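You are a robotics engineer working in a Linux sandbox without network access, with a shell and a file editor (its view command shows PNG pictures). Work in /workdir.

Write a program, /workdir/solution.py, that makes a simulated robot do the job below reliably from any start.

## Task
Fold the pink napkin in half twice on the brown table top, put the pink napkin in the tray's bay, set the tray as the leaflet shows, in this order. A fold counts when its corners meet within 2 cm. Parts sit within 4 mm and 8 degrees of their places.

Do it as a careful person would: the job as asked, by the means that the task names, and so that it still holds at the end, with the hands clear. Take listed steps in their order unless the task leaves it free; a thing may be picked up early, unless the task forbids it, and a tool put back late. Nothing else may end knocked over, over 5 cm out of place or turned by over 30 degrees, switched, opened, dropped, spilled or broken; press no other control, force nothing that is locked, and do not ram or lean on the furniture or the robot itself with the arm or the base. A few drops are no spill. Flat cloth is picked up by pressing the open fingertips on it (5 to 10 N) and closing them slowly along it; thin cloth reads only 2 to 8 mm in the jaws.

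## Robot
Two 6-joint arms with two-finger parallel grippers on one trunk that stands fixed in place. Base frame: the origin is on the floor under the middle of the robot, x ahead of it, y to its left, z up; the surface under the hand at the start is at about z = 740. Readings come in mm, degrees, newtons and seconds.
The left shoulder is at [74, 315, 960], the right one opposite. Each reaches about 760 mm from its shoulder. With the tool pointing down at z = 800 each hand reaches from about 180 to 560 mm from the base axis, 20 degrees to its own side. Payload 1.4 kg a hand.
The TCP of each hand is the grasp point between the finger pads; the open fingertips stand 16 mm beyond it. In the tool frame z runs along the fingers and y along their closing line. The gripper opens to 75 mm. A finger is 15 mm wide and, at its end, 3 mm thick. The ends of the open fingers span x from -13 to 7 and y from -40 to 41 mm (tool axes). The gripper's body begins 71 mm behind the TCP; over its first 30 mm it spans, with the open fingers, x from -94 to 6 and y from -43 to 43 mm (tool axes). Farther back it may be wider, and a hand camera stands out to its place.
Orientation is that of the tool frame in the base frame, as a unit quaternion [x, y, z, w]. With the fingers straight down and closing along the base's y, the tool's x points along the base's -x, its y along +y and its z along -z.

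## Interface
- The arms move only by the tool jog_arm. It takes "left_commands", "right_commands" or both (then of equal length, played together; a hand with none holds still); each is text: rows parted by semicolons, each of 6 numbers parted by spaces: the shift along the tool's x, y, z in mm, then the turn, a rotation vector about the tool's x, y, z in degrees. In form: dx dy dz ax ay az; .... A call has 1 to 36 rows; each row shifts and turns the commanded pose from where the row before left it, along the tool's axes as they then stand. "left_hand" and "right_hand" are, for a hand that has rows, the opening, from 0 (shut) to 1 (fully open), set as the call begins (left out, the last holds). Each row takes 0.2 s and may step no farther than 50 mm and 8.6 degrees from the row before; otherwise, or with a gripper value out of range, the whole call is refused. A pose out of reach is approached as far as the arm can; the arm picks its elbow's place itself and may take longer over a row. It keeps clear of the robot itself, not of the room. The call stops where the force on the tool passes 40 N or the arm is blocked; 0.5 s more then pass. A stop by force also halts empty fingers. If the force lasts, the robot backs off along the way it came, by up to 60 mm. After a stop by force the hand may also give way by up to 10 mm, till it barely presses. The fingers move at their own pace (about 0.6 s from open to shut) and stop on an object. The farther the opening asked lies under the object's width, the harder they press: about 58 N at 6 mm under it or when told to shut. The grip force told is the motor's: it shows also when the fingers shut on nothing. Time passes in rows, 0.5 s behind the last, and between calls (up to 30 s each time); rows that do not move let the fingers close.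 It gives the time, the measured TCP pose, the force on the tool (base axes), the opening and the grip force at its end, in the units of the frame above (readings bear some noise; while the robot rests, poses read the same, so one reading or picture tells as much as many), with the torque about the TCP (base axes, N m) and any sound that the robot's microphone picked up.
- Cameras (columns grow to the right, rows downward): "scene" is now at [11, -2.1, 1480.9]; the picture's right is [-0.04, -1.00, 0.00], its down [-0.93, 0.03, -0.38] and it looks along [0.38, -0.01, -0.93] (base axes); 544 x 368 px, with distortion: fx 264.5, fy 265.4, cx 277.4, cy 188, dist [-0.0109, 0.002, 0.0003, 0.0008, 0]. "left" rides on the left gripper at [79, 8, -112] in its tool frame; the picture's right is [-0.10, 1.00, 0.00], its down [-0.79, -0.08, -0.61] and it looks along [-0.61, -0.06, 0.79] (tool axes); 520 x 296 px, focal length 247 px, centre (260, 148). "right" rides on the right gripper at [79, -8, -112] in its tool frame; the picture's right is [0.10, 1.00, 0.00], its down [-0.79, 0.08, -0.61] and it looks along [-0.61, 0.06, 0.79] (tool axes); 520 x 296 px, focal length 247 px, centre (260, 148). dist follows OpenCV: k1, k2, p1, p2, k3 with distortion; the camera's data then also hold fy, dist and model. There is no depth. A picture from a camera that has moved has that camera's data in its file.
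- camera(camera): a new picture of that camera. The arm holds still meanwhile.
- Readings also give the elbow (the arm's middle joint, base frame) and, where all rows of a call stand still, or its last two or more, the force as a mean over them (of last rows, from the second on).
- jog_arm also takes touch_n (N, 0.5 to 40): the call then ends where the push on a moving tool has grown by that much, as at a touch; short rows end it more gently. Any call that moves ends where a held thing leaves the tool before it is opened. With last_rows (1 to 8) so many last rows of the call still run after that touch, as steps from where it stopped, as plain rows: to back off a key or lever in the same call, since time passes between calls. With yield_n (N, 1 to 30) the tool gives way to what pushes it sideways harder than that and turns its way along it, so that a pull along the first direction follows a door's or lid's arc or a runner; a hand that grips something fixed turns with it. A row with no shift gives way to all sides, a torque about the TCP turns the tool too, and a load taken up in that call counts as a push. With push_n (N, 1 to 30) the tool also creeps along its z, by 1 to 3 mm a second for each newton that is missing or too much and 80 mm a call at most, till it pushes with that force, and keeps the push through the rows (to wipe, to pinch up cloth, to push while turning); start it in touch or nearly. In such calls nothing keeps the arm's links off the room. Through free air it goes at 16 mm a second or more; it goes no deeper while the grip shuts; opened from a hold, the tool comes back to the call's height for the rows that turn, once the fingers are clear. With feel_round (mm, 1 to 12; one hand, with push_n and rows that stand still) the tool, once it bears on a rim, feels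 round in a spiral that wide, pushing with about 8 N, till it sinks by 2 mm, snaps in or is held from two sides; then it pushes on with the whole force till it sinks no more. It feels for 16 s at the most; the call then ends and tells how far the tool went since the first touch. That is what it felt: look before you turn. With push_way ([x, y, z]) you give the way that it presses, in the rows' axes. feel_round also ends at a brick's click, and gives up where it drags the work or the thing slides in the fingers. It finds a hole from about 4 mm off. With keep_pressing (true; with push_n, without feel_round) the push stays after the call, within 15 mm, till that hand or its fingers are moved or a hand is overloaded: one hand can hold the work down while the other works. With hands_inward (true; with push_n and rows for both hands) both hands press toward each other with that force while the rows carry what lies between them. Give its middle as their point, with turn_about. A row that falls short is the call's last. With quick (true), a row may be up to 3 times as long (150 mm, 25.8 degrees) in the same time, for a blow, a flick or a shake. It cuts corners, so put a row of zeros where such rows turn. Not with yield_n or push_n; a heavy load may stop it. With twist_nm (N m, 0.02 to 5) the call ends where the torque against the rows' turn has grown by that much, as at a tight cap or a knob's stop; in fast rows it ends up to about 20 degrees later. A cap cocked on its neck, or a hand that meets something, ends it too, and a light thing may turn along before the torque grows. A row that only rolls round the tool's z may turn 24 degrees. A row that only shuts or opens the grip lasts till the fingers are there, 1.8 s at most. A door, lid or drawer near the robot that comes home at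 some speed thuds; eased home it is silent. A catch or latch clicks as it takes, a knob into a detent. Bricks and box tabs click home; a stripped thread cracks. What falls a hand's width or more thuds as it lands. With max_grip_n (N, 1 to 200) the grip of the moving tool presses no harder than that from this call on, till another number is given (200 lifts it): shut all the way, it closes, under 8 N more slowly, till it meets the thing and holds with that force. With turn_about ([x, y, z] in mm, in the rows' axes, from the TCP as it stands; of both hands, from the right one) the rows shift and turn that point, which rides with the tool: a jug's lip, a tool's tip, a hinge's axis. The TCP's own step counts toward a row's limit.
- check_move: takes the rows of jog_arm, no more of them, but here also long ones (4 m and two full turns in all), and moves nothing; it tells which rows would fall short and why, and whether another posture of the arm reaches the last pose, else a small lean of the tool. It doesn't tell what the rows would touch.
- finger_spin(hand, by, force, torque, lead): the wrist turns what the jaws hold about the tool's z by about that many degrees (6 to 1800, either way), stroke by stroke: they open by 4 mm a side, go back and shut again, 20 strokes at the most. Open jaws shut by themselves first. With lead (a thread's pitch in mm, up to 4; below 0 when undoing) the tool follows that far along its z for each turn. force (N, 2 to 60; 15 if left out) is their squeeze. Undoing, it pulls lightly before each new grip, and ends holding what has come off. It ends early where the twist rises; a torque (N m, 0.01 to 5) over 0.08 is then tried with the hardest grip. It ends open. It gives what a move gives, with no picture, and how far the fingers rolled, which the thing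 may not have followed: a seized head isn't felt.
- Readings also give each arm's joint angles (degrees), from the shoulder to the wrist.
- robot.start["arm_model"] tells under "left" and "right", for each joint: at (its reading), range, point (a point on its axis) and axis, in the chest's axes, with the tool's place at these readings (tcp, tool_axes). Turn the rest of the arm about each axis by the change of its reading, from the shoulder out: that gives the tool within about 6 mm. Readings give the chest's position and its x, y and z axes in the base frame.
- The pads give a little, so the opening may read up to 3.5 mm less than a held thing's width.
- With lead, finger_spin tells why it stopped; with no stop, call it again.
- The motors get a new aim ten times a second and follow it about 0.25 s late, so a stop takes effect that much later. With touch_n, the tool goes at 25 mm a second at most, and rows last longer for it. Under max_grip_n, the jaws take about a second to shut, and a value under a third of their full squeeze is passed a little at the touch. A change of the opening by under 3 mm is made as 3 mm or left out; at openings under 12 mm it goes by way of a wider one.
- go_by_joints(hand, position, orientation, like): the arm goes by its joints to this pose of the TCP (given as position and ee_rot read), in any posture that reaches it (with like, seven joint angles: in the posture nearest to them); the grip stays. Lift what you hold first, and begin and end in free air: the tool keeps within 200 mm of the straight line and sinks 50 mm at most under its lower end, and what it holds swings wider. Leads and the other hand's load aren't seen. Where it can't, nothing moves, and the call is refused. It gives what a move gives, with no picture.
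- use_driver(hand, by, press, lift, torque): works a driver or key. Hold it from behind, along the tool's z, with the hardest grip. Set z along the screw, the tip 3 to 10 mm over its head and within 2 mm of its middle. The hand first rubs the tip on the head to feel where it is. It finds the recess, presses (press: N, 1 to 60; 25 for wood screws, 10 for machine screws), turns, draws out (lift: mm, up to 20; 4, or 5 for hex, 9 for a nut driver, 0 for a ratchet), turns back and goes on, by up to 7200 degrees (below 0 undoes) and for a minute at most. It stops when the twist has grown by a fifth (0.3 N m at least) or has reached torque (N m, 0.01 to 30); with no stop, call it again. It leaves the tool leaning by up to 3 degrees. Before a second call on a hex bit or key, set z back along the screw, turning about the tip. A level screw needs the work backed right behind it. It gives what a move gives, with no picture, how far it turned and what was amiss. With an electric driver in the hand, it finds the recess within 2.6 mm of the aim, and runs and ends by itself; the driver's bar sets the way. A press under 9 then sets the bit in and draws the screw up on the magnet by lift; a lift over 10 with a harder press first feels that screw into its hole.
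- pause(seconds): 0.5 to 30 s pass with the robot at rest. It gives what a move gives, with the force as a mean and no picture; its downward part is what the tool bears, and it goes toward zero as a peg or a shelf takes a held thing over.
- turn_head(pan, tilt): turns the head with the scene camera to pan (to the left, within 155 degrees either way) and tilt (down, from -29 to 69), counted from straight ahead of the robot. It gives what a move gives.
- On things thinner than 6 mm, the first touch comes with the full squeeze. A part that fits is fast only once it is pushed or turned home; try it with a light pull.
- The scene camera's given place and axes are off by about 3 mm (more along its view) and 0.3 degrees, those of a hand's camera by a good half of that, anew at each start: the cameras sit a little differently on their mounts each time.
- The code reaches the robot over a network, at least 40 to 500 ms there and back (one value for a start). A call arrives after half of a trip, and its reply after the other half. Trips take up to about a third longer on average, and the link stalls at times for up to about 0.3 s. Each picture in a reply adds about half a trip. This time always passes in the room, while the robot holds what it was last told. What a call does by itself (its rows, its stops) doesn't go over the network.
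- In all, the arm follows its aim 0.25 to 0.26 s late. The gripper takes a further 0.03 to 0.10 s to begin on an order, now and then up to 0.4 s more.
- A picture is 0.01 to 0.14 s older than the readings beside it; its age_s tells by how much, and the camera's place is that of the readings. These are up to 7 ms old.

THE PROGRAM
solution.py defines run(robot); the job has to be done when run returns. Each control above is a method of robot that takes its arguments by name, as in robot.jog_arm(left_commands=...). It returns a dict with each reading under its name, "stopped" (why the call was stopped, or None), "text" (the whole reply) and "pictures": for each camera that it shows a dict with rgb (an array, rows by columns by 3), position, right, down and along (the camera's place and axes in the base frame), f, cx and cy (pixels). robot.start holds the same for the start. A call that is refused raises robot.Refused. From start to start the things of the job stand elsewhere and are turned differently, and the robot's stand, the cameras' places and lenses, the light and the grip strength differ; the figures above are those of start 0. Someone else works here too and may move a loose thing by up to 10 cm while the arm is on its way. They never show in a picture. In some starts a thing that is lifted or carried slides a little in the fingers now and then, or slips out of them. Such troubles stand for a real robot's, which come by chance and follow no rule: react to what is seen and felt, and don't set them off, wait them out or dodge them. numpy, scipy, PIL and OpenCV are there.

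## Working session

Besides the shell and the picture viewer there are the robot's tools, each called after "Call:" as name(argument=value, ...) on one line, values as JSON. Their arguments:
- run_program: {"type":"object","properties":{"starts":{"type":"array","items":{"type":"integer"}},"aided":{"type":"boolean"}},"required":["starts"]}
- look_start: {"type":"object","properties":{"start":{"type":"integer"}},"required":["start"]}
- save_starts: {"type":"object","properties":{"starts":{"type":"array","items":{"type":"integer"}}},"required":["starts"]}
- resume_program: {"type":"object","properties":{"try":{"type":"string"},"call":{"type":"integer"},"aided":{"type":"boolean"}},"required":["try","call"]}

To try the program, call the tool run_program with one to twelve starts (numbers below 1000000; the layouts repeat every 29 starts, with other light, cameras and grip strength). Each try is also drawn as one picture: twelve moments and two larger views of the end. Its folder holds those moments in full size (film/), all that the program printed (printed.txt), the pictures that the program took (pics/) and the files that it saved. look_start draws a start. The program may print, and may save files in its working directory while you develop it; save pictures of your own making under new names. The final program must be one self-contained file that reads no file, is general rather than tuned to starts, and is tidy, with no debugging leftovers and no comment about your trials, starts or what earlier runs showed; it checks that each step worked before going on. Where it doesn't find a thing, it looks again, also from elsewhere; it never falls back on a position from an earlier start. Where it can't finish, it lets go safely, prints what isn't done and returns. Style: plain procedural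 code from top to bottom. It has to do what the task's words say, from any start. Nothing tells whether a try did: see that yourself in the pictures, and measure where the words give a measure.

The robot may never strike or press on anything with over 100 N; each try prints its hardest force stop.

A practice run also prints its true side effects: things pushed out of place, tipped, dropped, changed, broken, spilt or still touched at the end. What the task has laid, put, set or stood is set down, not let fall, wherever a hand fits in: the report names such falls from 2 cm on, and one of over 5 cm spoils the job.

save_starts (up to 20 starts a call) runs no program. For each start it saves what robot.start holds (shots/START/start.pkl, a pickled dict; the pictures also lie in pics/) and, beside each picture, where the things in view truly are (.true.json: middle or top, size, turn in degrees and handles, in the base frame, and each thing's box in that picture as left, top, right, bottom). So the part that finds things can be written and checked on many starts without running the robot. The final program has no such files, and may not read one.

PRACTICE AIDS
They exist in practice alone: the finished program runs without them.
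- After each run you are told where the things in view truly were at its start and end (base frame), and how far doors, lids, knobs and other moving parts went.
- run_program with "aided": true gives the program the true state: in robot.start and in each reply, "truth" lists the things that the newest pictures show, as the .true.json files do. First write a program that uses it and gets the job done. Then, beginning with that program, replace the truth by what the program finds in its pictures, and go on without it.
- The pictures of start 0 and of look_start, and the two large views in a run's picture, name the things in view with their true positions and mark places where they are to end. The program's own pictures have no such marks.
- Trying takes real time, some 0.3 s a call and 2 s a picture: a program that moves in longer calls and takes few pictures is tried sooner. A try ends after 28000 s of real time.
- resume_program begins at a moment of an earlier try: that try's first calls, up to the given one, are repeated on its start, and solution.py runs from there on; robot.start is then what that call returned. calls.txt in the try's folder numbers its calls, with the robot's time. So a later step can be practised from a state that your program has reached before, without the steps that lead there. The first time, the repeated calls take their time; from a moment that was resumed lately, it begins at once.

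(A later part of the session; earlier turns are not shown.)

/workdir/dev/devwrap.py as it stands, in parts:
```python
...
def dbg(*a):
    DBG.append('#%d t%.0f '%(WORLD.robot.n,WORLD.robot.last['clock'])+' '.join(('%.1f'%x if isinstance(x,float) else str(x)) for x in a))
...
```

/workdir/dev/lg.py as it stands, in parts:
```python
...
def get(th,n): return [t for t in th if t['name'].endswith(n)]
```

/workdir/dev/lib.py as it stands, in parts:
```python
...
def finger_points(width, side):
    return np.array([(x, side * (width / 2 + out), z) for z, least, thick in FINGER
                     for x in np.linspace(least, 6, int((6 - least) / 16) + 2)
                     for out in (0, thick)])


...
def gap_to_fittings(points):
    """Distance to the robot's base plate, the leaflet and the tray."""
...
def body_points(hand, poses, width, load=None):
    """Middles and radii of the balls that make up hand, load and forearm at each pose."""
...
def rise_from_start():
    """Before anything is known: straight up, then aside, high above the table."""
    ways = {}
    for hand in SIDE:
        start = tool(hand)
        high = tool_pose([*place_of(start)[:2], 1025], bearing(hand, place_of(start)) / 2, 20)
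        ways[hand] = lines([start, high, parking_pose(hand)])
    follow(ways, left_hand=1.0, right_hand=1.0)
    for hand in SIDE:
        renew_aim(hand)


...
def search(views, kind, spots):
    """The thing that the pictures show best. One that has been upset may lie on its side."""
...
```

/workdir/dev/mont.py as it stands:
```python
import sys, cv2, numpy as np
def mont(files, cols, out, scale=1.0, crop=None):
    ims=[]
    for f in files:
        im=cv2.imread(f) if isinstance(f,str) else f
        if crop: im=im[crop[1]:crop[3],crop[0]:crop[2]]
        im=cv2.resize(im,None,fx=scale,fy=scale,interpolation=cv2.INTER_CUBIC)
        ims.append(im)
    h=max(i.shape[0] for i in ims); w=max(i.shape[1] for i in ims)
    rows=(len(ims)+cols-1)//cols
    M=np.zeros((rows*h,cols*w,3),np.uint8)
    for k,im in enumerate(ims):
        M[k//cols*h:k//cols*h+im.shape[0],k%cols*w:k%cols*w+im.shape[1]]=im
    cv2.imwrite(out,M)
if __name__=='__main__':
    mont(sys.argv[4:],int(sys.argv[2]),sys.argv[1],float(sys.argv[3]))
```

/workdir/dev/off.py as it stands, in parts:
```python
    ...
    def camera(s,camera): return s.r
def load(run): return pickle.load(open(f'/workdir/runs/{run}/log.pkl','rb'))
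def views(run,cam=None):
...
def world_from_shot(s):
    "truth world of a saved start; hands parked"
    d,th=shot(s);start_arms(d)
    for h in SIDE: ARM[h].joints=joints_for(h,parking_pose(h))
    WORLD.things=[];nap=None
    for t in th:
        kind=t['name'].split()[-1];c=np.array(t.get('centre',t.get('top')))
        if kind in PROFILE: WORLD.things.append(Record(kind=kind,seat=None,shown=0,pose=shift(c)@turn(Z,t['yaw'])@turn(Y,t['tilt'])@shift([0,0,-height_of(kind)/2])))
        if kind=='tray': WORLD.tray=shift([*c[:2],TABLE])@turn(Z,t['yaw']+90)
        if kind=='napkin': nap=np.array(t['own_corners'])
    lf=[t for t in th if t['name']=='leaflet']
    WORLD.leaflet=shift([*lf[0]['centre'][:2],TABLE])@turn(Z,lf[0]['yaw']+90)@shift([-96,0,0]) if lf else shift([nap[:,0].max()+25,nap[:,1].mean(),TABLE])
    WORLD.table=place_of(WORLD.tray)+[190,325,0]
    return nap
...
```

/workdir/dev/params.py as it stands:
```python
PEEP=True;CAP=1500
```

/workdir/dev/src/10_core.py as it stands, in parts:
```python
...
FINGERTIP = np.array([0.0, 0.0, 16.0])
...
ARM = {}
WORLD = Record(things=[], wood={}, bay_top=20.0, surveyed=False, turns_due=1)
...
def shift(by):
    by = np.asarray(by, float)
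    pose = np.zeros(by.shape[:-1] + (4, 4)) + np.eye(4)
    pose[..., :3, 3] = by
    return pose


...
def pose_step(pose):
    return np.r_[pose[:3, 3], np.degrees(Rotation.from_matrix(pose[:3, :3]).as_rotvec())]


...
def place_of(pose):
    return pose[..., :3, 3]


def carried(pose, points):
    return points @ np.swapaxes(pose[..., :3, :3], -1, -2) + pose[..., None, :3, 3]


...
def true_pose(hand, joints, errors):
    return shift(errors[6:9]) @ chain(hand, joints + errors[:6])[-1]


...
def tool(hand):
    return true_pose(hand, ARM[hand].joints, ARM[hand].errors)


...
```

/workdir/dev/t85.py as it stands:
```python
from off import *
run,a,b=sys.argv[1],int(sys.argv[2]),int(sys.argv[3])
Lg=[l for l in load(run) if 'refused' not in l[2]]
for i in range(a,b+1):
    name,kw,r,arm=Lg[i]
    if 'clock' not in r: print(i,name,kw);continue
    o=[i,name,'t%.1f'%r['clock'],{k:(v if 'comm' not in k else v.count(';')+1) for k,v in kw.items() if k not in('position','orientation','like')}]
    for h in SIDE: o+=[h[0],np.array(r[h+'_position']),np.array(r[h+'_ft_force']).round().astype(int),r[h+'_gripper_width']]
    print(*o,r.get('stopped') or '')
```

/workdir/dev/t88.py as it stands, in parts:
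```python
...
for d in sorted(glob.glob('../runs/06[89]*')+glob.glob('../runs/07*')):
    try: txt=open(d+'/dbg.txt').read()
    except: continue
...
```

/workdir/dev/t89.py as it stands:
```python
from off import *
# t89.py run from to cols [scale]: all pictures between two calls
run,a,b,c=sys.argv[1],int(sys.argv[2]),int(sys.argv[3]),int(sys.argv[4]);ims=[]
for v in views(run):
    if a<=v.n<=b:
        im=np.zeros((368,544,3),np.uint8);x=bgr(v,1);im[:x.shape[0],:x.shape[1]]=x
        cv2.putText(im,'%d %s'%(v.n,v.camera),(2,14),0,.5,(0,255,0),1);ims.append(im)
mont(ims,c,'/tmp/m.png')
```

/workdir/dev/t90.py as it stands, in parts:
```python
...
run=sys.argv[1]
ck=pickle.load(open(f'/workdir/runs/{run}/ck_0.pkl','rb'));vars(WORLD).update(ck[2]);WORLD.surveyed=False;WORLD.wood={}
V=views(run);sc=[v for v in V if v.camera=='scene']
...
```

View /tmp/m.png

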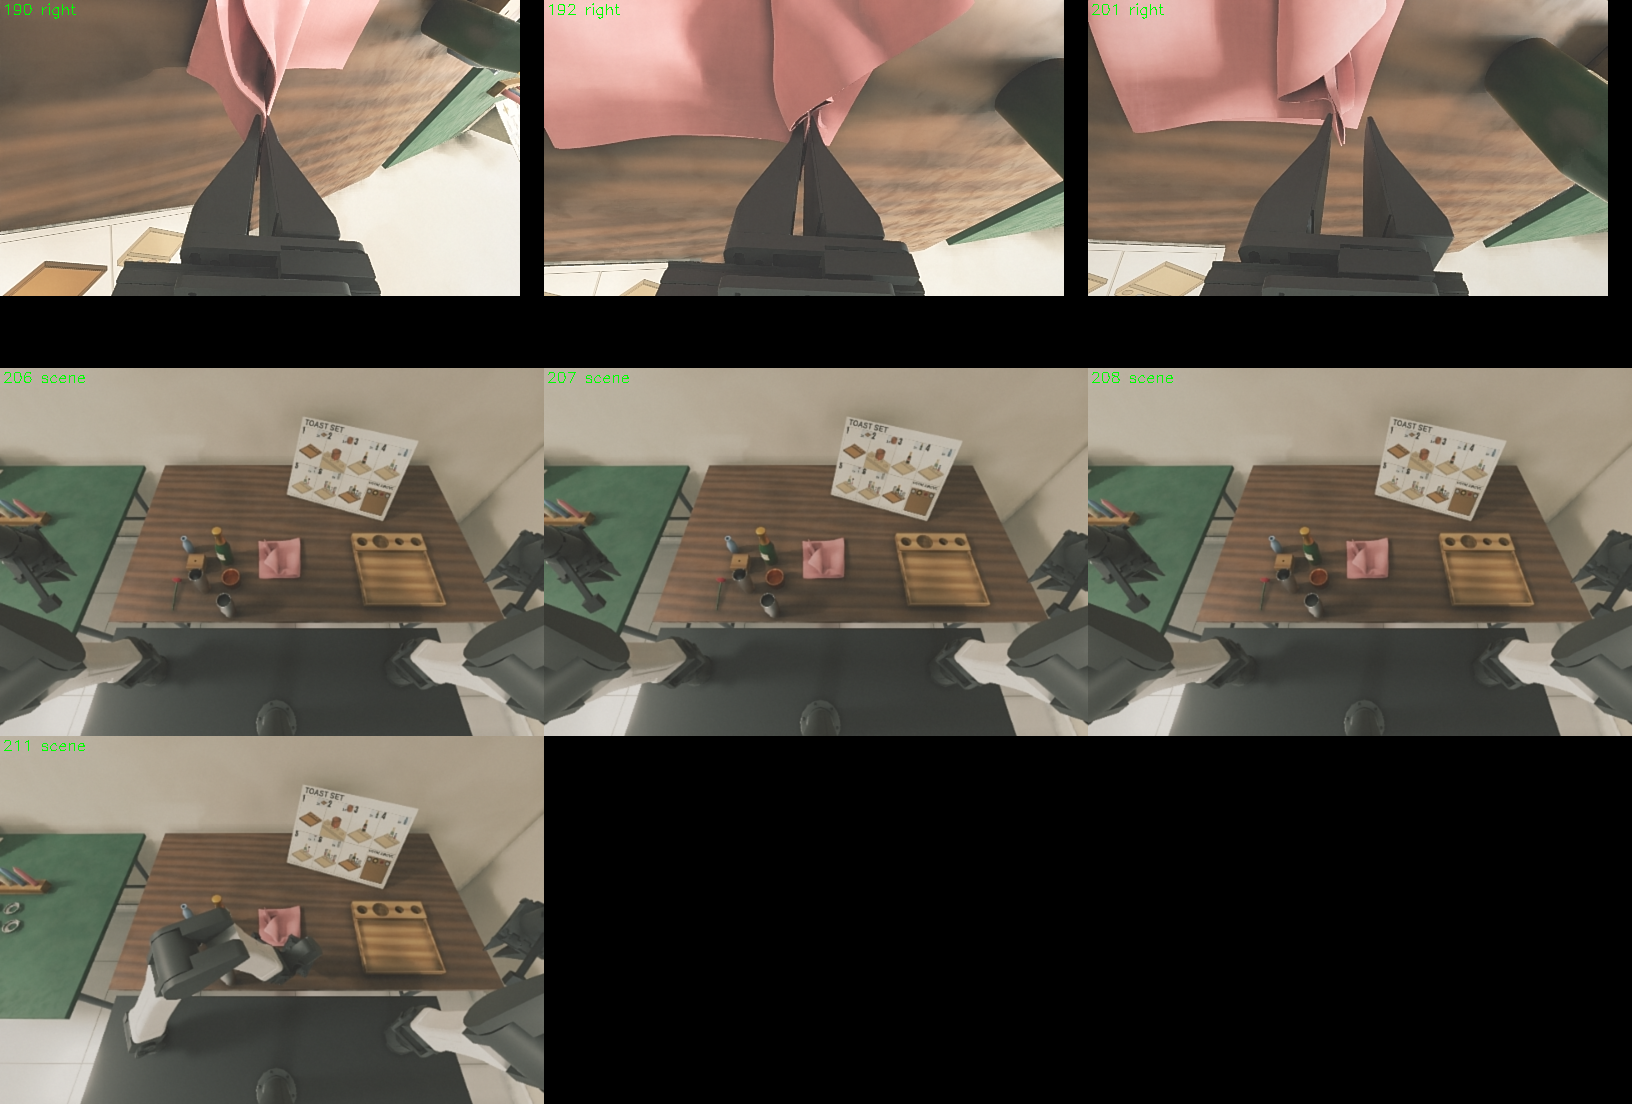

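```bash
cd /workdir/dev; cat > t91.py <<'E'
from off import *
import glob,re
for d in sorted(sum([glob.glob('/workdir/runs/'+g) for g in sys.argv[1:]],[])):
    run=d.split('/')[-1]
    try: txt=open(d+'/dbg.txt').read()
    except: continue
    m=re.search(r'#(\d+) t\d+ landed',txt)
    if not m: continue
    n=int(m.group(1));Lg=load(run);o=[];goal=None
    ck=pickle.load(open(d+'/ck_0.pkl','rb'))[0] if glob.glob(d+'/ck_0.pkl') else None
    i=n
    def tip(i):
        a=Lg[i+1][3]['right'];return place_of(true_pose('right',a.joints,a.errors)@shift(FINGERTIP-[1.5,0,0]))
    try:
        goal=place_of(Lg[n+1][3]['right'].goal@shift(FINGERTIP-[1.5,0,0]))
        k=[j for j in range(n,n+14) if 'right_hand' in Lg[j][1]][0]
    except Exception as e: continue
    c=lambda j:np.array([t for t in Lg[j][2]['truth'] if 'napkin' in t['name']][0]['own_corners'])
    nap3=re.search(r'NAP3.*',txt)
    print(run[:3],run[9:],'land',(tip(n)-goal).round().astype(int),'pre',(tip(k-1)-goal).round().astype(int),'open',(tip(k)-goal).round().astype(int),'n',k-n,'drag',(c(k+1)[0]-c(k)[0]).astype(int)[:2],re.search(r'x .*MAX \S+',nap3.group(0)).group(0).replace('  ',' ') if nap3 and 'MAX' in nap3.group(0) else '')
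E
python3 t91.py '07[5-8]*'
```

```text
075 263 land [-4 -2  1] pre [1 1 2] open [3 2 2] n 3 drag [1 0] x [ 0 -1 0 0] y [ 0 0 -3 -6] z [0 1 3 0] MAX 6.2
075 265 land [-2 -2  1] pre [-1 -1  1] open [1 1 2] n 3 drag [0 0] x [ 0 5 10 0] y [ 0 4 1 -4] z [ 0 1 1 -1] MAX 11.4
075 273 land [-2 -1  2] pre [-1  0  3] open [2 2 3] n 3 drag [0 0] x [ 0 -5 4 0] y [ 0 -13 -14 -6] z [ 0 31 26 -3] MAX 35.1
075 280 land [-4 -2  1] pre [-1  0  2] open [2 1 2] n 3 drag [0 0] x [ 0 -20 -15 -3] y [ 0 8 1 -3] z [ 0 -3 -2 -4] MAX 21.7
075 282 land [-3  0  4] pre [2 3 5] open [4 3 5] n 3 drag [0 0] x [ 0 -10 -5  2] y [ 0 7 7 -9] z [ 0 7 13 -1] MAX 22.4
075 285 land [-3 -4  1] pre [3 0 2] open [3 0 2] n 3 drag [0 0] x [0 3 3 3] y [ 0 0 -2 -4] z [ 0 2 5 -2] MAX 7.3
075 292 land [-3  0  1] pre [2 3 2] open [7 4 3] n 3 drag [0 0] x [ 0 -3 -2 3] y [ 0 -19 -19 -8] z [ 0 29 32 0] MAX 37.3
075 294 land [-6 -1  3] pre [2 3 3] open [6 5 5] n 3 drag [0 0] x [ 0 -6 -4 -2] y [ 0 2 1 -8] z [ 0 0 1 -1] MAX 10.8
075 302 land [-3 -1  3] pre [2 2 4] open [6 2 4] n 3 drag [0 0] x [ 0 -1 4 2] y [ 0 3 6 -4] z [ 0 0 1 -1] MAX 10.4
075 309 land [2 0 2] pre [2 1 2] open [3 1 2] n 3 drag [0 0] 
075 311 land [-2  1  7] pre [1 4 7] open [2 2 6] n 3 drag [0 0] x [ 0 -4 3 2] y [ 0 8 4 -6] z [0 0 2 0] MAX 15.2
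075 314 land [-3 -2  3] pre [3 3 1] open [3 3 2] n 3 drag [-1  0] x [ 0 3 10 -3] y [ 0 11 3 -7] z [ 0 -1 4 -1] MAX 19.0
076 321 land [-1 -1  1] pre [2 1 1] open [5 3 2] n 4 drag [1 0] x [ 0 1 3 -1] y [ 0 -1 -1 -8] z [0 1 2 0] MAX 8.3
076 323 land [0 2 2] pre [0 2 2] open [2 3 2] n 2 drag [4 0] x [0 7 3 1] y [ 0 11 20 -6] z [0 0 0 0] MAX 26.1
076 331 land [2 0 3] pre [8 6 6] open [7 5 5] n 7 drag [-2  1] x [ 0 14 12 3] y [ 0 -36 -40 -5] z [ 0 23 16 -4] MAX 45.0
076 338 land [2 1 4] pre [2 1 4] open [4 2 4] n 2 drag [ 4 -1] x [ 0 7 2 -2] y [ 0 22 -34 -4] z [ 0 -1 7 -1] MAX 56.8
076 343 land [1 0 2] pre [12  9  8] open [10  8  5] n 7 drag [-1  0] x [ 0 20 18 1] y [ 0 -47 -42 -8] z [ 0 27 23 -1] MAX 57.8
076 350 land [4 2 2] pre [4 2 2] open [8 5 2] n 4 drag [-8 13] x [ 0 17 18 0] y [ 0 -5 -7 -7] z [ 0 -1 2 -1] MAX 19.4
076 352 land [-1  1  2] pre [-1  1  2] open [0 1 2] n 2 drag [ 5 -1] x [ 0 4 -2 -1] y [ 0 17 20 -5] z [0 0 0 0] MAX 25.0
076 360 land [ 0 -1  2] pre [11  7  8] open [10  7  7] n 7 drag [-5 13] x [ 0 21 20 1] y [ 0 11 8 -6] z [ 0 0 9 -1] MAX 26.3
076 367 land [0 1 1] pre [0 1 1] open [2 1 1] n 2 drag [ 6 -1] x [ 0 14 12 1] y [ 0 10 14 -4] z [0 0 0 0] MAX 21.1
076 369 land [ -1 -21  32] pre [ -2 -21  31] open [ -2 -21  31] n 5 drag [0 1] x [ 0 -10 -5 -1] y [ 0 -5 -11 -6] z [ 0 1 1 -1] MAX 12.1
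076 372 land [ 1 -1  3] pre [14  9 10] open [11  7  8] n 7 drag [-3  2] x [ 0 28 33 3] y [ 0 13 -45 -6] z [ 0 29 9 0] MAX 61.6
077 379 land [-1  0  4] pre [0 1 4] open [1 2 6] n 4 drag [0 0] x [ 0 -9 -5 0] y [ 0 12 10 -3] z [0 1 5 0] MAX 17.5
077 381 land [-6 -3  2] pre [-3 -2  2] open [-1 -2  2] n 4 drag [0 0] x [ 0 -47 -4  2] y [ 0 21 13 8] z [ 0 -1 0 -1] MAX 51.5
077 389 land [-6 -3  3] pre [1 1 5] open [5 2 5] n 4 drag [0 0] x [0 6 8 0] y [ 0 17 13 -5] z [ 0 -1 1 -1] MAX 22.8
077 398 land [-2  0  4] pre [1 3 5] open [4 3 6] n 4 drag [0 0] x [ 0 -2 3 -2] y [ 0 15 10 -4] z [ 0 -1 2 -1] MAX 19.0
077 401 land [-5 -2  2] pre [1 2 4] open [4 2 4] n 4 drag [-1  2] x [0 4 8 6] y [ 0 9 7 -4] z [0 1 4 0] MAX 13.2
077 408 land [1 0 7] pre [6 2 8] open [6 2 7] n 4 drag [-2  3] x [0 6 7 1] y [ 0 -4 -8 -9] z [0 0 2 0] MAX 10.8
077 410 land [-10  -4   2] pre [-4  0  3] open [1 0 4] n 4 drag [0 0] x [ 0 -10 -9 -2] y [ 0 6 8 -8] z [ 0 -1 0 -1] MAX 17.5
077 418 land [5 4 5] pre [4 4 4] open [4 4 4] n 4 drag [-1  2] 
077 427 land [-3 -1  2] pre [0 1 3] open [3 3 4] n 4 drag [0 0] x [0 2 4 1] y [ 0 1 -3 -7] z [0 1 4 0] MAX 8.1
077 430 land [-6 -3  4] pre [0 1 6] open [5 3 7] n 4 drag [-1  2] x [ 0 6 8 -2] y [ 0 13 8 -4] z [0 0 3 0] MAX 18.8
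077 437 land [-2 -2 -1] pre [-2 -2 -1] open [-1  0  0] n 4 drag [0 0] x [ 0 -4 -1 3] y [ 0 1 -2 -6] z [ 0 0 1 -1] MAX 9.9
077 439 land [6 3 8] pre [6 3 8] open [7 3 8] n 4 drag [0 0] 
078 435 land [ 1 -1  3] pre [1 1 0] open [-1  0 -3] n 7 drag [-1  7] x [ 0 -2 4 2] y [ 0 -5 -9 -8] z [0 2 4 0] MAX 10.6
078 436 land [-4 -3 -1] pre [0 0 0] open [6 4 3] n 4 drag [0 0] x [ 0  7  6 -25] y [ 0 -2 -9 -1] z [0 0 1 0] MAX 32.0
078 438 land [-3 -1  4] pre [1 0 2] open [-1 -2  0] n 9 drag [-9 22] x [ 0 -9 -9 -1] y [ 0 -2 -5 -6] z [ 0 1 2 -1] MAX 10.5
078 440 land [-3 -2  5] pre [-1  1  1] open [-1  1  1] n 7 drag [0 0] x [ 0 -3 -1 1] y [ 0 -4 -9 -9] z [ 0 1 14 0] MAX 16.7
078 444 land [-1  1  7] pre [3 2 3] open [0 1 1] n 8 drag [-10  24] x [ 0 -6 -5 -1] y [ 0 11 7 -6] z [ 0 -1 9 -3] MAX 18.1
078 445 land [-4 -1  3] pre [2 1 1] open [ 0  0 -1] n 8 drag [-8 24] x [0 0 3 1] y [ 0 -1 -4 -6] z [0 1 5 0] MAX 7.1
078 447 land [-4 -1  3] pre [0 2 0] open [0 2 0] n 6 drag [0 0] x [0 2 5 3] y [ 0 4 1 -5] z [0 1 1 0] MAX 9.1
078 450 land [-2 -1  3] pre [ 0 -2 -1] open [-2 -3 -2] n 6 drag [1 0] x [ 0 -5 -5 -4] y [ 0 -2 -5 -6] z [ 0 1 2 -1] MAX 7.3
078 452 land [-3 -3  5] pre [3 3 1] open [-5 -2 -3] n 8 drag [-9 22] x [ 0 -17 -11 -1] y [ 0 -25 -24 -5] z [ 0 35 32 -2] MAX 46.2
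078 458 land [-3 -2  3] pre [3 3 1] open [1 1 0] n 8 drag [-5 17] x [ 0 -6 -4 0] y [ 0 2 -1 -3] z [0 1 2 0] MAX 7.9
078 462 land [-6 -2  2] pre [-1  0 -1] open [-2  0 -1] n 7 drag [0 0] x [ 0 -2 -4 1] y [ 0 4 1 -9] z [ 0 0 4 -2] MAX 13.5
078 468 land [-6 -4  2] pre [0 1 2] open [0 1 1] n 8 drag [1 0] x [ 0 1 0 -2] y [ 0 -3 -9 -7] z [ 0 0 13 -1] MAX 15.8
```

```bash
cd /workdir/dev; cat >> t91.py <<'E'
    nc=int(re.search(r'#(\d+) t\d+ corner',txt).group(1));nb=int(re.search(r'#(\d+) t\d+ PEEP before',txt).group(1))
    a=Lg[nb+3][3]['right'];felt=carried(true_pose('right',a.joints,a.errors),finger_points(a.width,-1))[:,2].min()-740
    lows=[]
    for j in (k,):
        a=Lg[j+1][3]['right'];lows.append(carried(true_pose('right',a.joints,a.errors),np.vstack([finger_points(a.width,-1),finger_points(a.width,1)]))[:,2].min()-740)
    print('          hold z %.0f felt %.1f low %.1f net %.1f  cz'%(tip(nc)[2]-740,felt,lows[0],lows[0]-felt),c(k-1)[1:3,2]-740)
E
python3 t91.py '07[578]*' | paste - - | sed -e 's/land.*drag/drag/' | tr -s ' \t' ' '
```

```text
075 263 drag [1 0] x [ 0 -1 0 0] y [ 0 0 -3 -6] z [0 1 3 0] MAX 6.2 hold z 12 felt -1.4 low 8.1 net 9.5 cz [39. 46.]
075 265 drag [0 0] x [ 0 5 10 0] y [ 0 4 1 -4] z [ 0 1 1 -1] MAX 11.4 hold z 8 felt -2.8 low 8.7 net 11.5 cz [29. 40.]
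075 273 drag [0 0] x [ 0 -5 4 0] y [ 0 -13 -14 -6] z [ 0 31 26 -3] MAX 35.1 hold z 13 felt -1.2 low 9.2 net 10.4 cz [37. 44.]
075 280 drag [0 0] x [ 0 -20 -15 -3] y [ 0 8 1 -3] z [ 0 -3 -2 -4] MAX 21.7 hold z 13 felt -1.1 low 8.1 net 9.2 cz [37. 42.]
075 282 drag [0 0] x [ 0 -10 -5 2] y [ 0 7 7 -9] z [ 0 7 13 -1] MAX 22.4 hold z 11 felt -1.2 low 11.3 net 12.5 cz [35. 44.]
075 285 drag [0 0] x [0 3 3 3] y [ 0 0 -2 -4] z [ 0 2 5 -2] MAX 7.3 hold z 12 felt -0.4 low 8.1 net 8.4 cz [36. 45.]
075 292 drag [0 0] x [ 0 -3 -2 3] y [ 0 -19 -19 -8] z [ 0 29 32 0] MAX 37.3 hold z 12 felt -1.7 low 8.4 net 10.2 cz [39. 46.]
075 294 drag [0 0] x [ 0 -6 -4 -2] y [ 0 2 1 -8] z [ 0 0 1 -1] MAX 10.8 hold z 8 felt -3.5 low 10.4 net 13.9 cz [40. 45.]
075 302 drag [0 0] x [ 0 -1 4 2] y [ 0 3 6 -4] z [ 0 0 1 -1] MAX 10.4 hold z 10 felt -2.0 low 9.6 net 11.6 cz [33. 43.]
075 309 drag [0 0] hold z 8 felt -1.9 low 8.5 net 10.4 cz [ 2. 40.]
075 311 drag [0 0] x [ 0 -4 3 2] y [ 0 8 4 -6] z [0 0 2 0] MAX 15.2 hold z 11 felt -0.5 low 11.7 net 12.2 cz [34. 41.]
075 314 drag [-1 0] x [ 0 3 10 -3] y [ 0 11 3 -7] z [ 0 -1 4 -1] MAX 19.0 hold z 8 felt -2.4 low 7.6 net 10.0 cz [31. 41.]
077 379 drag [0 0] x [ 0 -9 -5 0] y [ 0 12 10 -3] z [0 1 5 0] MAX 17.5 hold z 14 felt -0.0 low 12.4 net 12.4 cz [38. 44.]
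077 381 drag [0 0] x [ 0 -47 -4 2] y [ 0 21 13 8] z [ 0 -1 0 -1] MAX 51.5 hold z 9 felt -3.1 low 9.0 net 12.1 cz [46. 46.]
077 389 drag [0 0] x [0 6 8 0] y [ 0 17 13 -5] z [ 0 -1 1 -1] MAX 22.8 hold z 9 felt -2.2 low 11.9 net 14.1 cz [39. 43.]
077 398 drag [0 0] x [ 0 -2 3 -2] y [ 0 15 10 -4] z [ 0 -1 2 -1] MAX 19.0 hold z 14 felt 0.1 low 12.3 net 12.1 cz [40. 47.]
077 401 drag [-1 2] x [0 4 8 6] y [ 0 9 7 -4] z [0 1 4 0] MAX 13.2 hold z 10 felt -2.5 low 10.2 net 12.7 cz [38. 43.]
077 408 drag [-2 3] x [0 6 7 1] y [ 0 -4 -8 -9] z [0 0 2 0] MAX 10.8 hold z 13 felt -1.1 low 13.1 net 14.2 cz [41. 47.]
077 410 drag [0 0] x [ 0 -10 -9 -2] y [ 0 6 8 -8] z [ 0 -1 0 -1] MAX 17.5 hold z 8 felt -2.8 low 10.5 net 13.3 cz [39. 46.]
077 418 drag [-1 2] hold z 8 felt -0.9 low 10.9 net 11.9 cz [ 4. 44.]
077 427 drag [0 0] x [0 2 4 1] y [ 0 1 -3 -7] z [0 1 4 0] MAX 8.1 hold z 10 felt -1.2 low 10.5 net 11.7 cz [38. 44.]
077 430 drag [-1 2] x [ 0 6 8 -2] y [ 0 13 8 -4] z [0 0 3 0] MAX 18.8 hold z 9 felt -1.4 low 12.6 net 14.0 cz [41. 43.]
077 437 drag [0 0] x [ 0 -4 -1 3] y [ 0 1 -2 -6] z [ 0 0 1 -1] MAX 9.9 hold z 12 felt -1.7 low 6.6 net 8.3 cz [38. 42.]
077 439 drag [0 0] hold z 8 felt -2.4 low 14.8 net 17.2 cz [ 2. 47.]
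078 435 drag [-1 7] x [ 0 -2 4 2] y [ 0 -5 -9 -8] z [0 2 4 0] MAX 10.6 hold z 10 felt -1.9 low 3.4 net 5.3 cz [35. 43.]
078 436 drag [0 0] x [ 0 7 6 -25] y [ 0 -2 -9 -1] z [0 0 1 0] MAX 32.0 hold z 6 felt -3.1 low 10.0 net 13.1 cz [44. 44.]
078 438 drag [-9 22] x [ 0 -9 -9 -1] y [ 0 -2 -5 -6] z [ 0 1 2 -1] MAX 10.5 hold z 12 felt -0.5 low 6.5 net 7.0 cz [37. 42.]
078 440 drag [0 0] x [ 0 -3 -1 1] y [ 0 -4 -9 -9] z [ 0 1 14 0] MAX 16.7 hold z 10 felt -1.5 low 7.5 net 8.9 cz [33. 40.]
078 444 drag [-10 24] x [ 0 -6 -5 -1] y [ 0 11 7 -6] z [ 0 -1 9 -3] MAX 18.1 hold z 10 felt -0.8 low 8.1 net 8.8 cz [33. 38.]
078 445 drag [-8 24] x [0 0 3 1] y [ 0 -1 -4 -6] z [0 1 5 0] MAX 7.1 hold z 14 felt -0.3 low 5.8 net 6.1 cz [35. 41.]
078 447 drag [0 0] x [0 2 5 3] y [ 0 4 1 -5] z [0 1 1 0] MAX 9.1 hold z 13 felt -2.4 low 6.4 net 8.8 cz [36. 42.]
078 450 drag [1 0] x [ 0 -5 -5 -4] y [ 0 -2 -5 -6] z [ 0 1 2 -1] MAX 7.3 hold z 8 felt -3.0 low 4.5 net 7.6 cz [35. 40.]
078 452 drag [-9 22] x [ 0 -17 -11 -1] y [ 0 -25 -24 -5] z [ 0 35 32 -2] MAX 46.2 hold z 10 felt -1.5 low 4.4 net 5.9 cz [35. 39.]
078 458 drag [-5 17] x [ 0 -6 -4 0] y [ 0 2 -1 -3] z [0 1 2 0] MAX 7.9 hold z 12 felt 0.2 low 6.4 net 6.2 cz [36. 39.]
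078 462 drag [0 0] x [ 0 -2 -4 1] y [ 0 4 1 -9] z [ 0 0 4 -2] MAX 13.5 hold z 10 felt -3.8 low 6.2 net 10.0 cz [38. 44.]
078 468 drag [1 0] x [ 0 1 0 -2] y [ 0 -3 -9 -7] z [ 0 0 13 -1] MAX 15.8 hold z 8 felt -2.9 low 8.2 net 11.1 cz [36. 40.]
```

```bash
cd /workdir/dev; grep -n -B4 -A2 "STOPPED.*block" ../runs/078_start447/dbg.txt | cut -c1-220; n=$(grep -m1 "STOPPED.*block" ../runs/078_start447/dbg.txt | cut -d' ' -f1 | tr -d '#'); python3 t85.py 078_start447 $((n-7)) $((n+1)) | cut -c1-200; grep -h "STOPPED" ../runs/07[5-8]*/dbg.txt | sed -e 's/^#[0-9]* t[0-9]* //' -e 's/row [0-9]*//' | cut -c1-110 | sort | uniq -c
```

```text
144-#411 t861 left vase 0.87 2,1,2 true -7,-3,0 t0
145-#411 t861 CHECKPOINT 7
146-#414 t867 plan left rose h56 p98 w29 615,282 to 381,-22 room 12
147-#419 t876 confirm 0.82 [9.  2.2 0.7]
148:#425 t885 STOPPED stopped in row 5 (left hand): the arm was blocked (hand on something outside); the commanded pose is now the measured one {}
149-#425 t885 MISHAP stopped in row 5 (left hand): the arm was blocked (hand on something outside); the commanded pose is now the measured one
150-#432 t899 survey lost ro 0.51/inf
151-#440 t917 7 bl 67/0 !!9 | fl 78/51 7 | fl 75/63 7 | ro_ 70/54 !!12
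152-#441 t917 plan left rose h56 p98 w29 613,285 to 381,-22 room 12
153-#447 t929 confirm 0.82 [ 9.2 -4.5  1.1]
154:#451 t936 STOPPED stopped in row 2 (left hand): the arm was blocked (hand on something outside); the commanded pose is now the measured one {}
155-#451 t936 MISHAP stopped in row 2 (left hand): the arm was blocked (hand on something outside); the commanded pose is now the measured one
156-#458 t949 survey lost fl 0.70/0.70 fl 0.74/0.74 ro 0.49/inf
418 jog_arm t876.0 {'left_commands': 2} l [600.  295.1 846.7] [-2 -1  0] 29.2 r [ 228.9 -480.4 1023.7] [0 0 0] 40.5 
419 camera {'camera': 'left'}
420 jog_arm t878.9 {'left_commands': 7} l [619.7 280.4 791.2] [-4  0  6] 29.2 r [ 228.9 -480.4 1023.7] [1 1 0] 40.5 
421 jog_arm t880.2 {'left_commands': 2} l [598.7 281.8 770.1] [-18  -1   6] 29.2 r [ 228.9 -480.4 1023.7] [0 0 0] 40.5 
422 jog_arm t881.3 {'left_commands': 2} l [600.3 282.8 770.1] [-14   0   5] 29.2 r [ 228.9 -480.4 1023.7] [2 0 0] 40.5 
423 jog_arm t882.5 {'left_commands': 2} l [596.8 278.6 769.2] [-4  0  8] 29.2 r [ 228.9 -480.4 1023.7] [-1  0  0] 40.5 
424 jog_arm t883.6 {'left_commands': 2} l [596.2 280.5 768.8] [-7  1  7] 29.2 r [ 228.9 -480.4 1023.7] [0 0 0] 40.5 
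425 jog_arm t885.4 {'left_commands': 7} l [578.2 278.1 751.3] [-3  1  4] 29.2 r [ 229.1 -480.3 1023.5] [0 0 0] 40.5 stopped in row 5 (left hand): the arm was blocked (hand on something outside); the c
426 pause t887.1 {'seconds': 1} l [586.  278.1 761.6] [4 0 4] 29.2 r [ 229.1 -480.3 1023.5] [0 0 0] 40.5 
      2 STOPPED stopped in  (left hand): the arm was blocked (hand on something outside); the commanded pose is now th
      1 STOPPED stopped in  (left hand): the arm was blocked; the commanded pose is now the measured one {}
      2 STOPPED stopped in  (left hand): the force on the tool passed its limit at 40 N (the readings are from after t
      4 STOPPED stopped in  (left hand): the held thing left the tool; the commanded pose is now the measured one {}
      2 STOPPED stopped in  (right hand): the held thing left the tool; the commanded pose is now the measured one {'r
      3 STOPPED stopped in  (right hand): the held thing left the tool; the commanded pose is now the measured one {}
```

```bash
cd /workdir/dev; python3 t89.py 078_start447 412 448 4; python3 - <<'E'
from off import *
Lg=load('078_start447')
ck=pickle.load(open('/workdir/runs/078_start447/ck_7.pkl','rb'));vars(WORLD).update(ck[2])
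print('leaflet',pose_step(WORLD.leaflet),[ (t['name'],t.get('centre'),t['yaw'],t.get('size')) for t in Lg[0][2]['truth'] if t['name'] in('leaflet',)])
for i in (418,420,421,422,424,425,449,450,451):
    a=Lg[i+1][3]['left'];ARM.update(Lg[i+1][3]);T=tool('left')
    pts,r=body_points('left',T,a.width)
    g=gap_to_fittings(pts)-r
    print(i,pose_step(T)[:3],'goal',place_of(a.goal),'aim',place_of(a.aim),'z axis',T[:3,2].round(2),'fit gap %.0f'%g.min(),pts[g.argmin()],'table %.0f'%(pts[:,2]-r-740).min(),a.joints,[(t['name'],t['centre']) for t in Lg[i][2]['truth'] if t['name'] in('leaflet','red rose')])
E
```

```text
leaflet [ 820. -206.  740.    0.    0.   -3.] []
418 [599.6 300.6 839.6] goal [601.2 299.  839. ] aim [602.  295.1 844.2] z axis [ 0.2 -0.2 -1. ] fit gap 207 [ 409.9  300.5 1041.1] table 83 [ -0.4  65.7  33.1  68.   75.6 -50.6] []
420 [619.4 286.2 783.8] goal [617.8 287.2 781.2] aim [610.1 281.1 775.4] z axis [ 0.2 -0.2 -1. ] fit gap 214 [ 416.7  291.4 1004.2] table 27 [  1.1  76.6  24.1  65.7  75.3 -52.4] []
421 [598.3 287.6 764. ] goal [617.8 287.2 781.2] aim [601.4 282.2 765.5] z axis [ 0.1 -0.2 -1. ] fit gap 214 [646.2 246.3 855. ] table 6 [  1.   76.   29.7  65.6  75.1 -53.1] []
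422 [599.9 288.6 764. ] goal [617.8 287.2 781.2] aim [594.  277.8 757.1] z axis [ 0.1 -0.2 -1. ] fit gap 215 [648.  247.3 855. ] table 6 [  1.   77.1  27.6  66.5  75.4 -52.7] []
424 [595.8 286.4 763. ] goal [621.4 282.2 764. ] aim [603.7 277.4 739.9] z axis [ 0.1 -0.2 -1. ] fit gap 213 [646.  245.9 853.2] table 5 [  1.1  77.6  26.9  67.7  75.  -52.2] []
425 [577.8 284.1 746.7] goal [621.4 282.2 764. ] aim [578.2 278.1 751.3] z axis [-0.  -0.2 -1. ] fit gap 210 [635.  243.  832.4] table -12 [  1.4  79.9  26.2  70.6  75.3 -51.9] []
449 [598.7 285.9 760.2] goal [618.3 285.5 781.2] aim [605.4 278.7 773.1] z axis [ 0.1 -0.2 -1. ] fit gap 212 [648.3 244.8 850.5] table 2 [  1.2  79.5  23.5  68.9  75.3 -52.2] []
450 [610.5 285.8 775.9] goal [618.3 285.5 781.2] aim [594.4 276.8 759.7] z axis [ 0.1 -0.2 -1. ] fit gap 214 [417.3 290.7 999.4] table 19 [  1.2  76.6  25.8  66.1  75.4 -52.2] []
451 [584.6 286.8 747.5] goal [618.3 285.5 781.2] aim [585.  280.9 752.6] z axis [ 0.  -0.2 -1. ] fit gap 212 [638.6 245.4 835. ] table -11 [  1.2  78.2  29.3  67.4  75.4 -52.3] []
```

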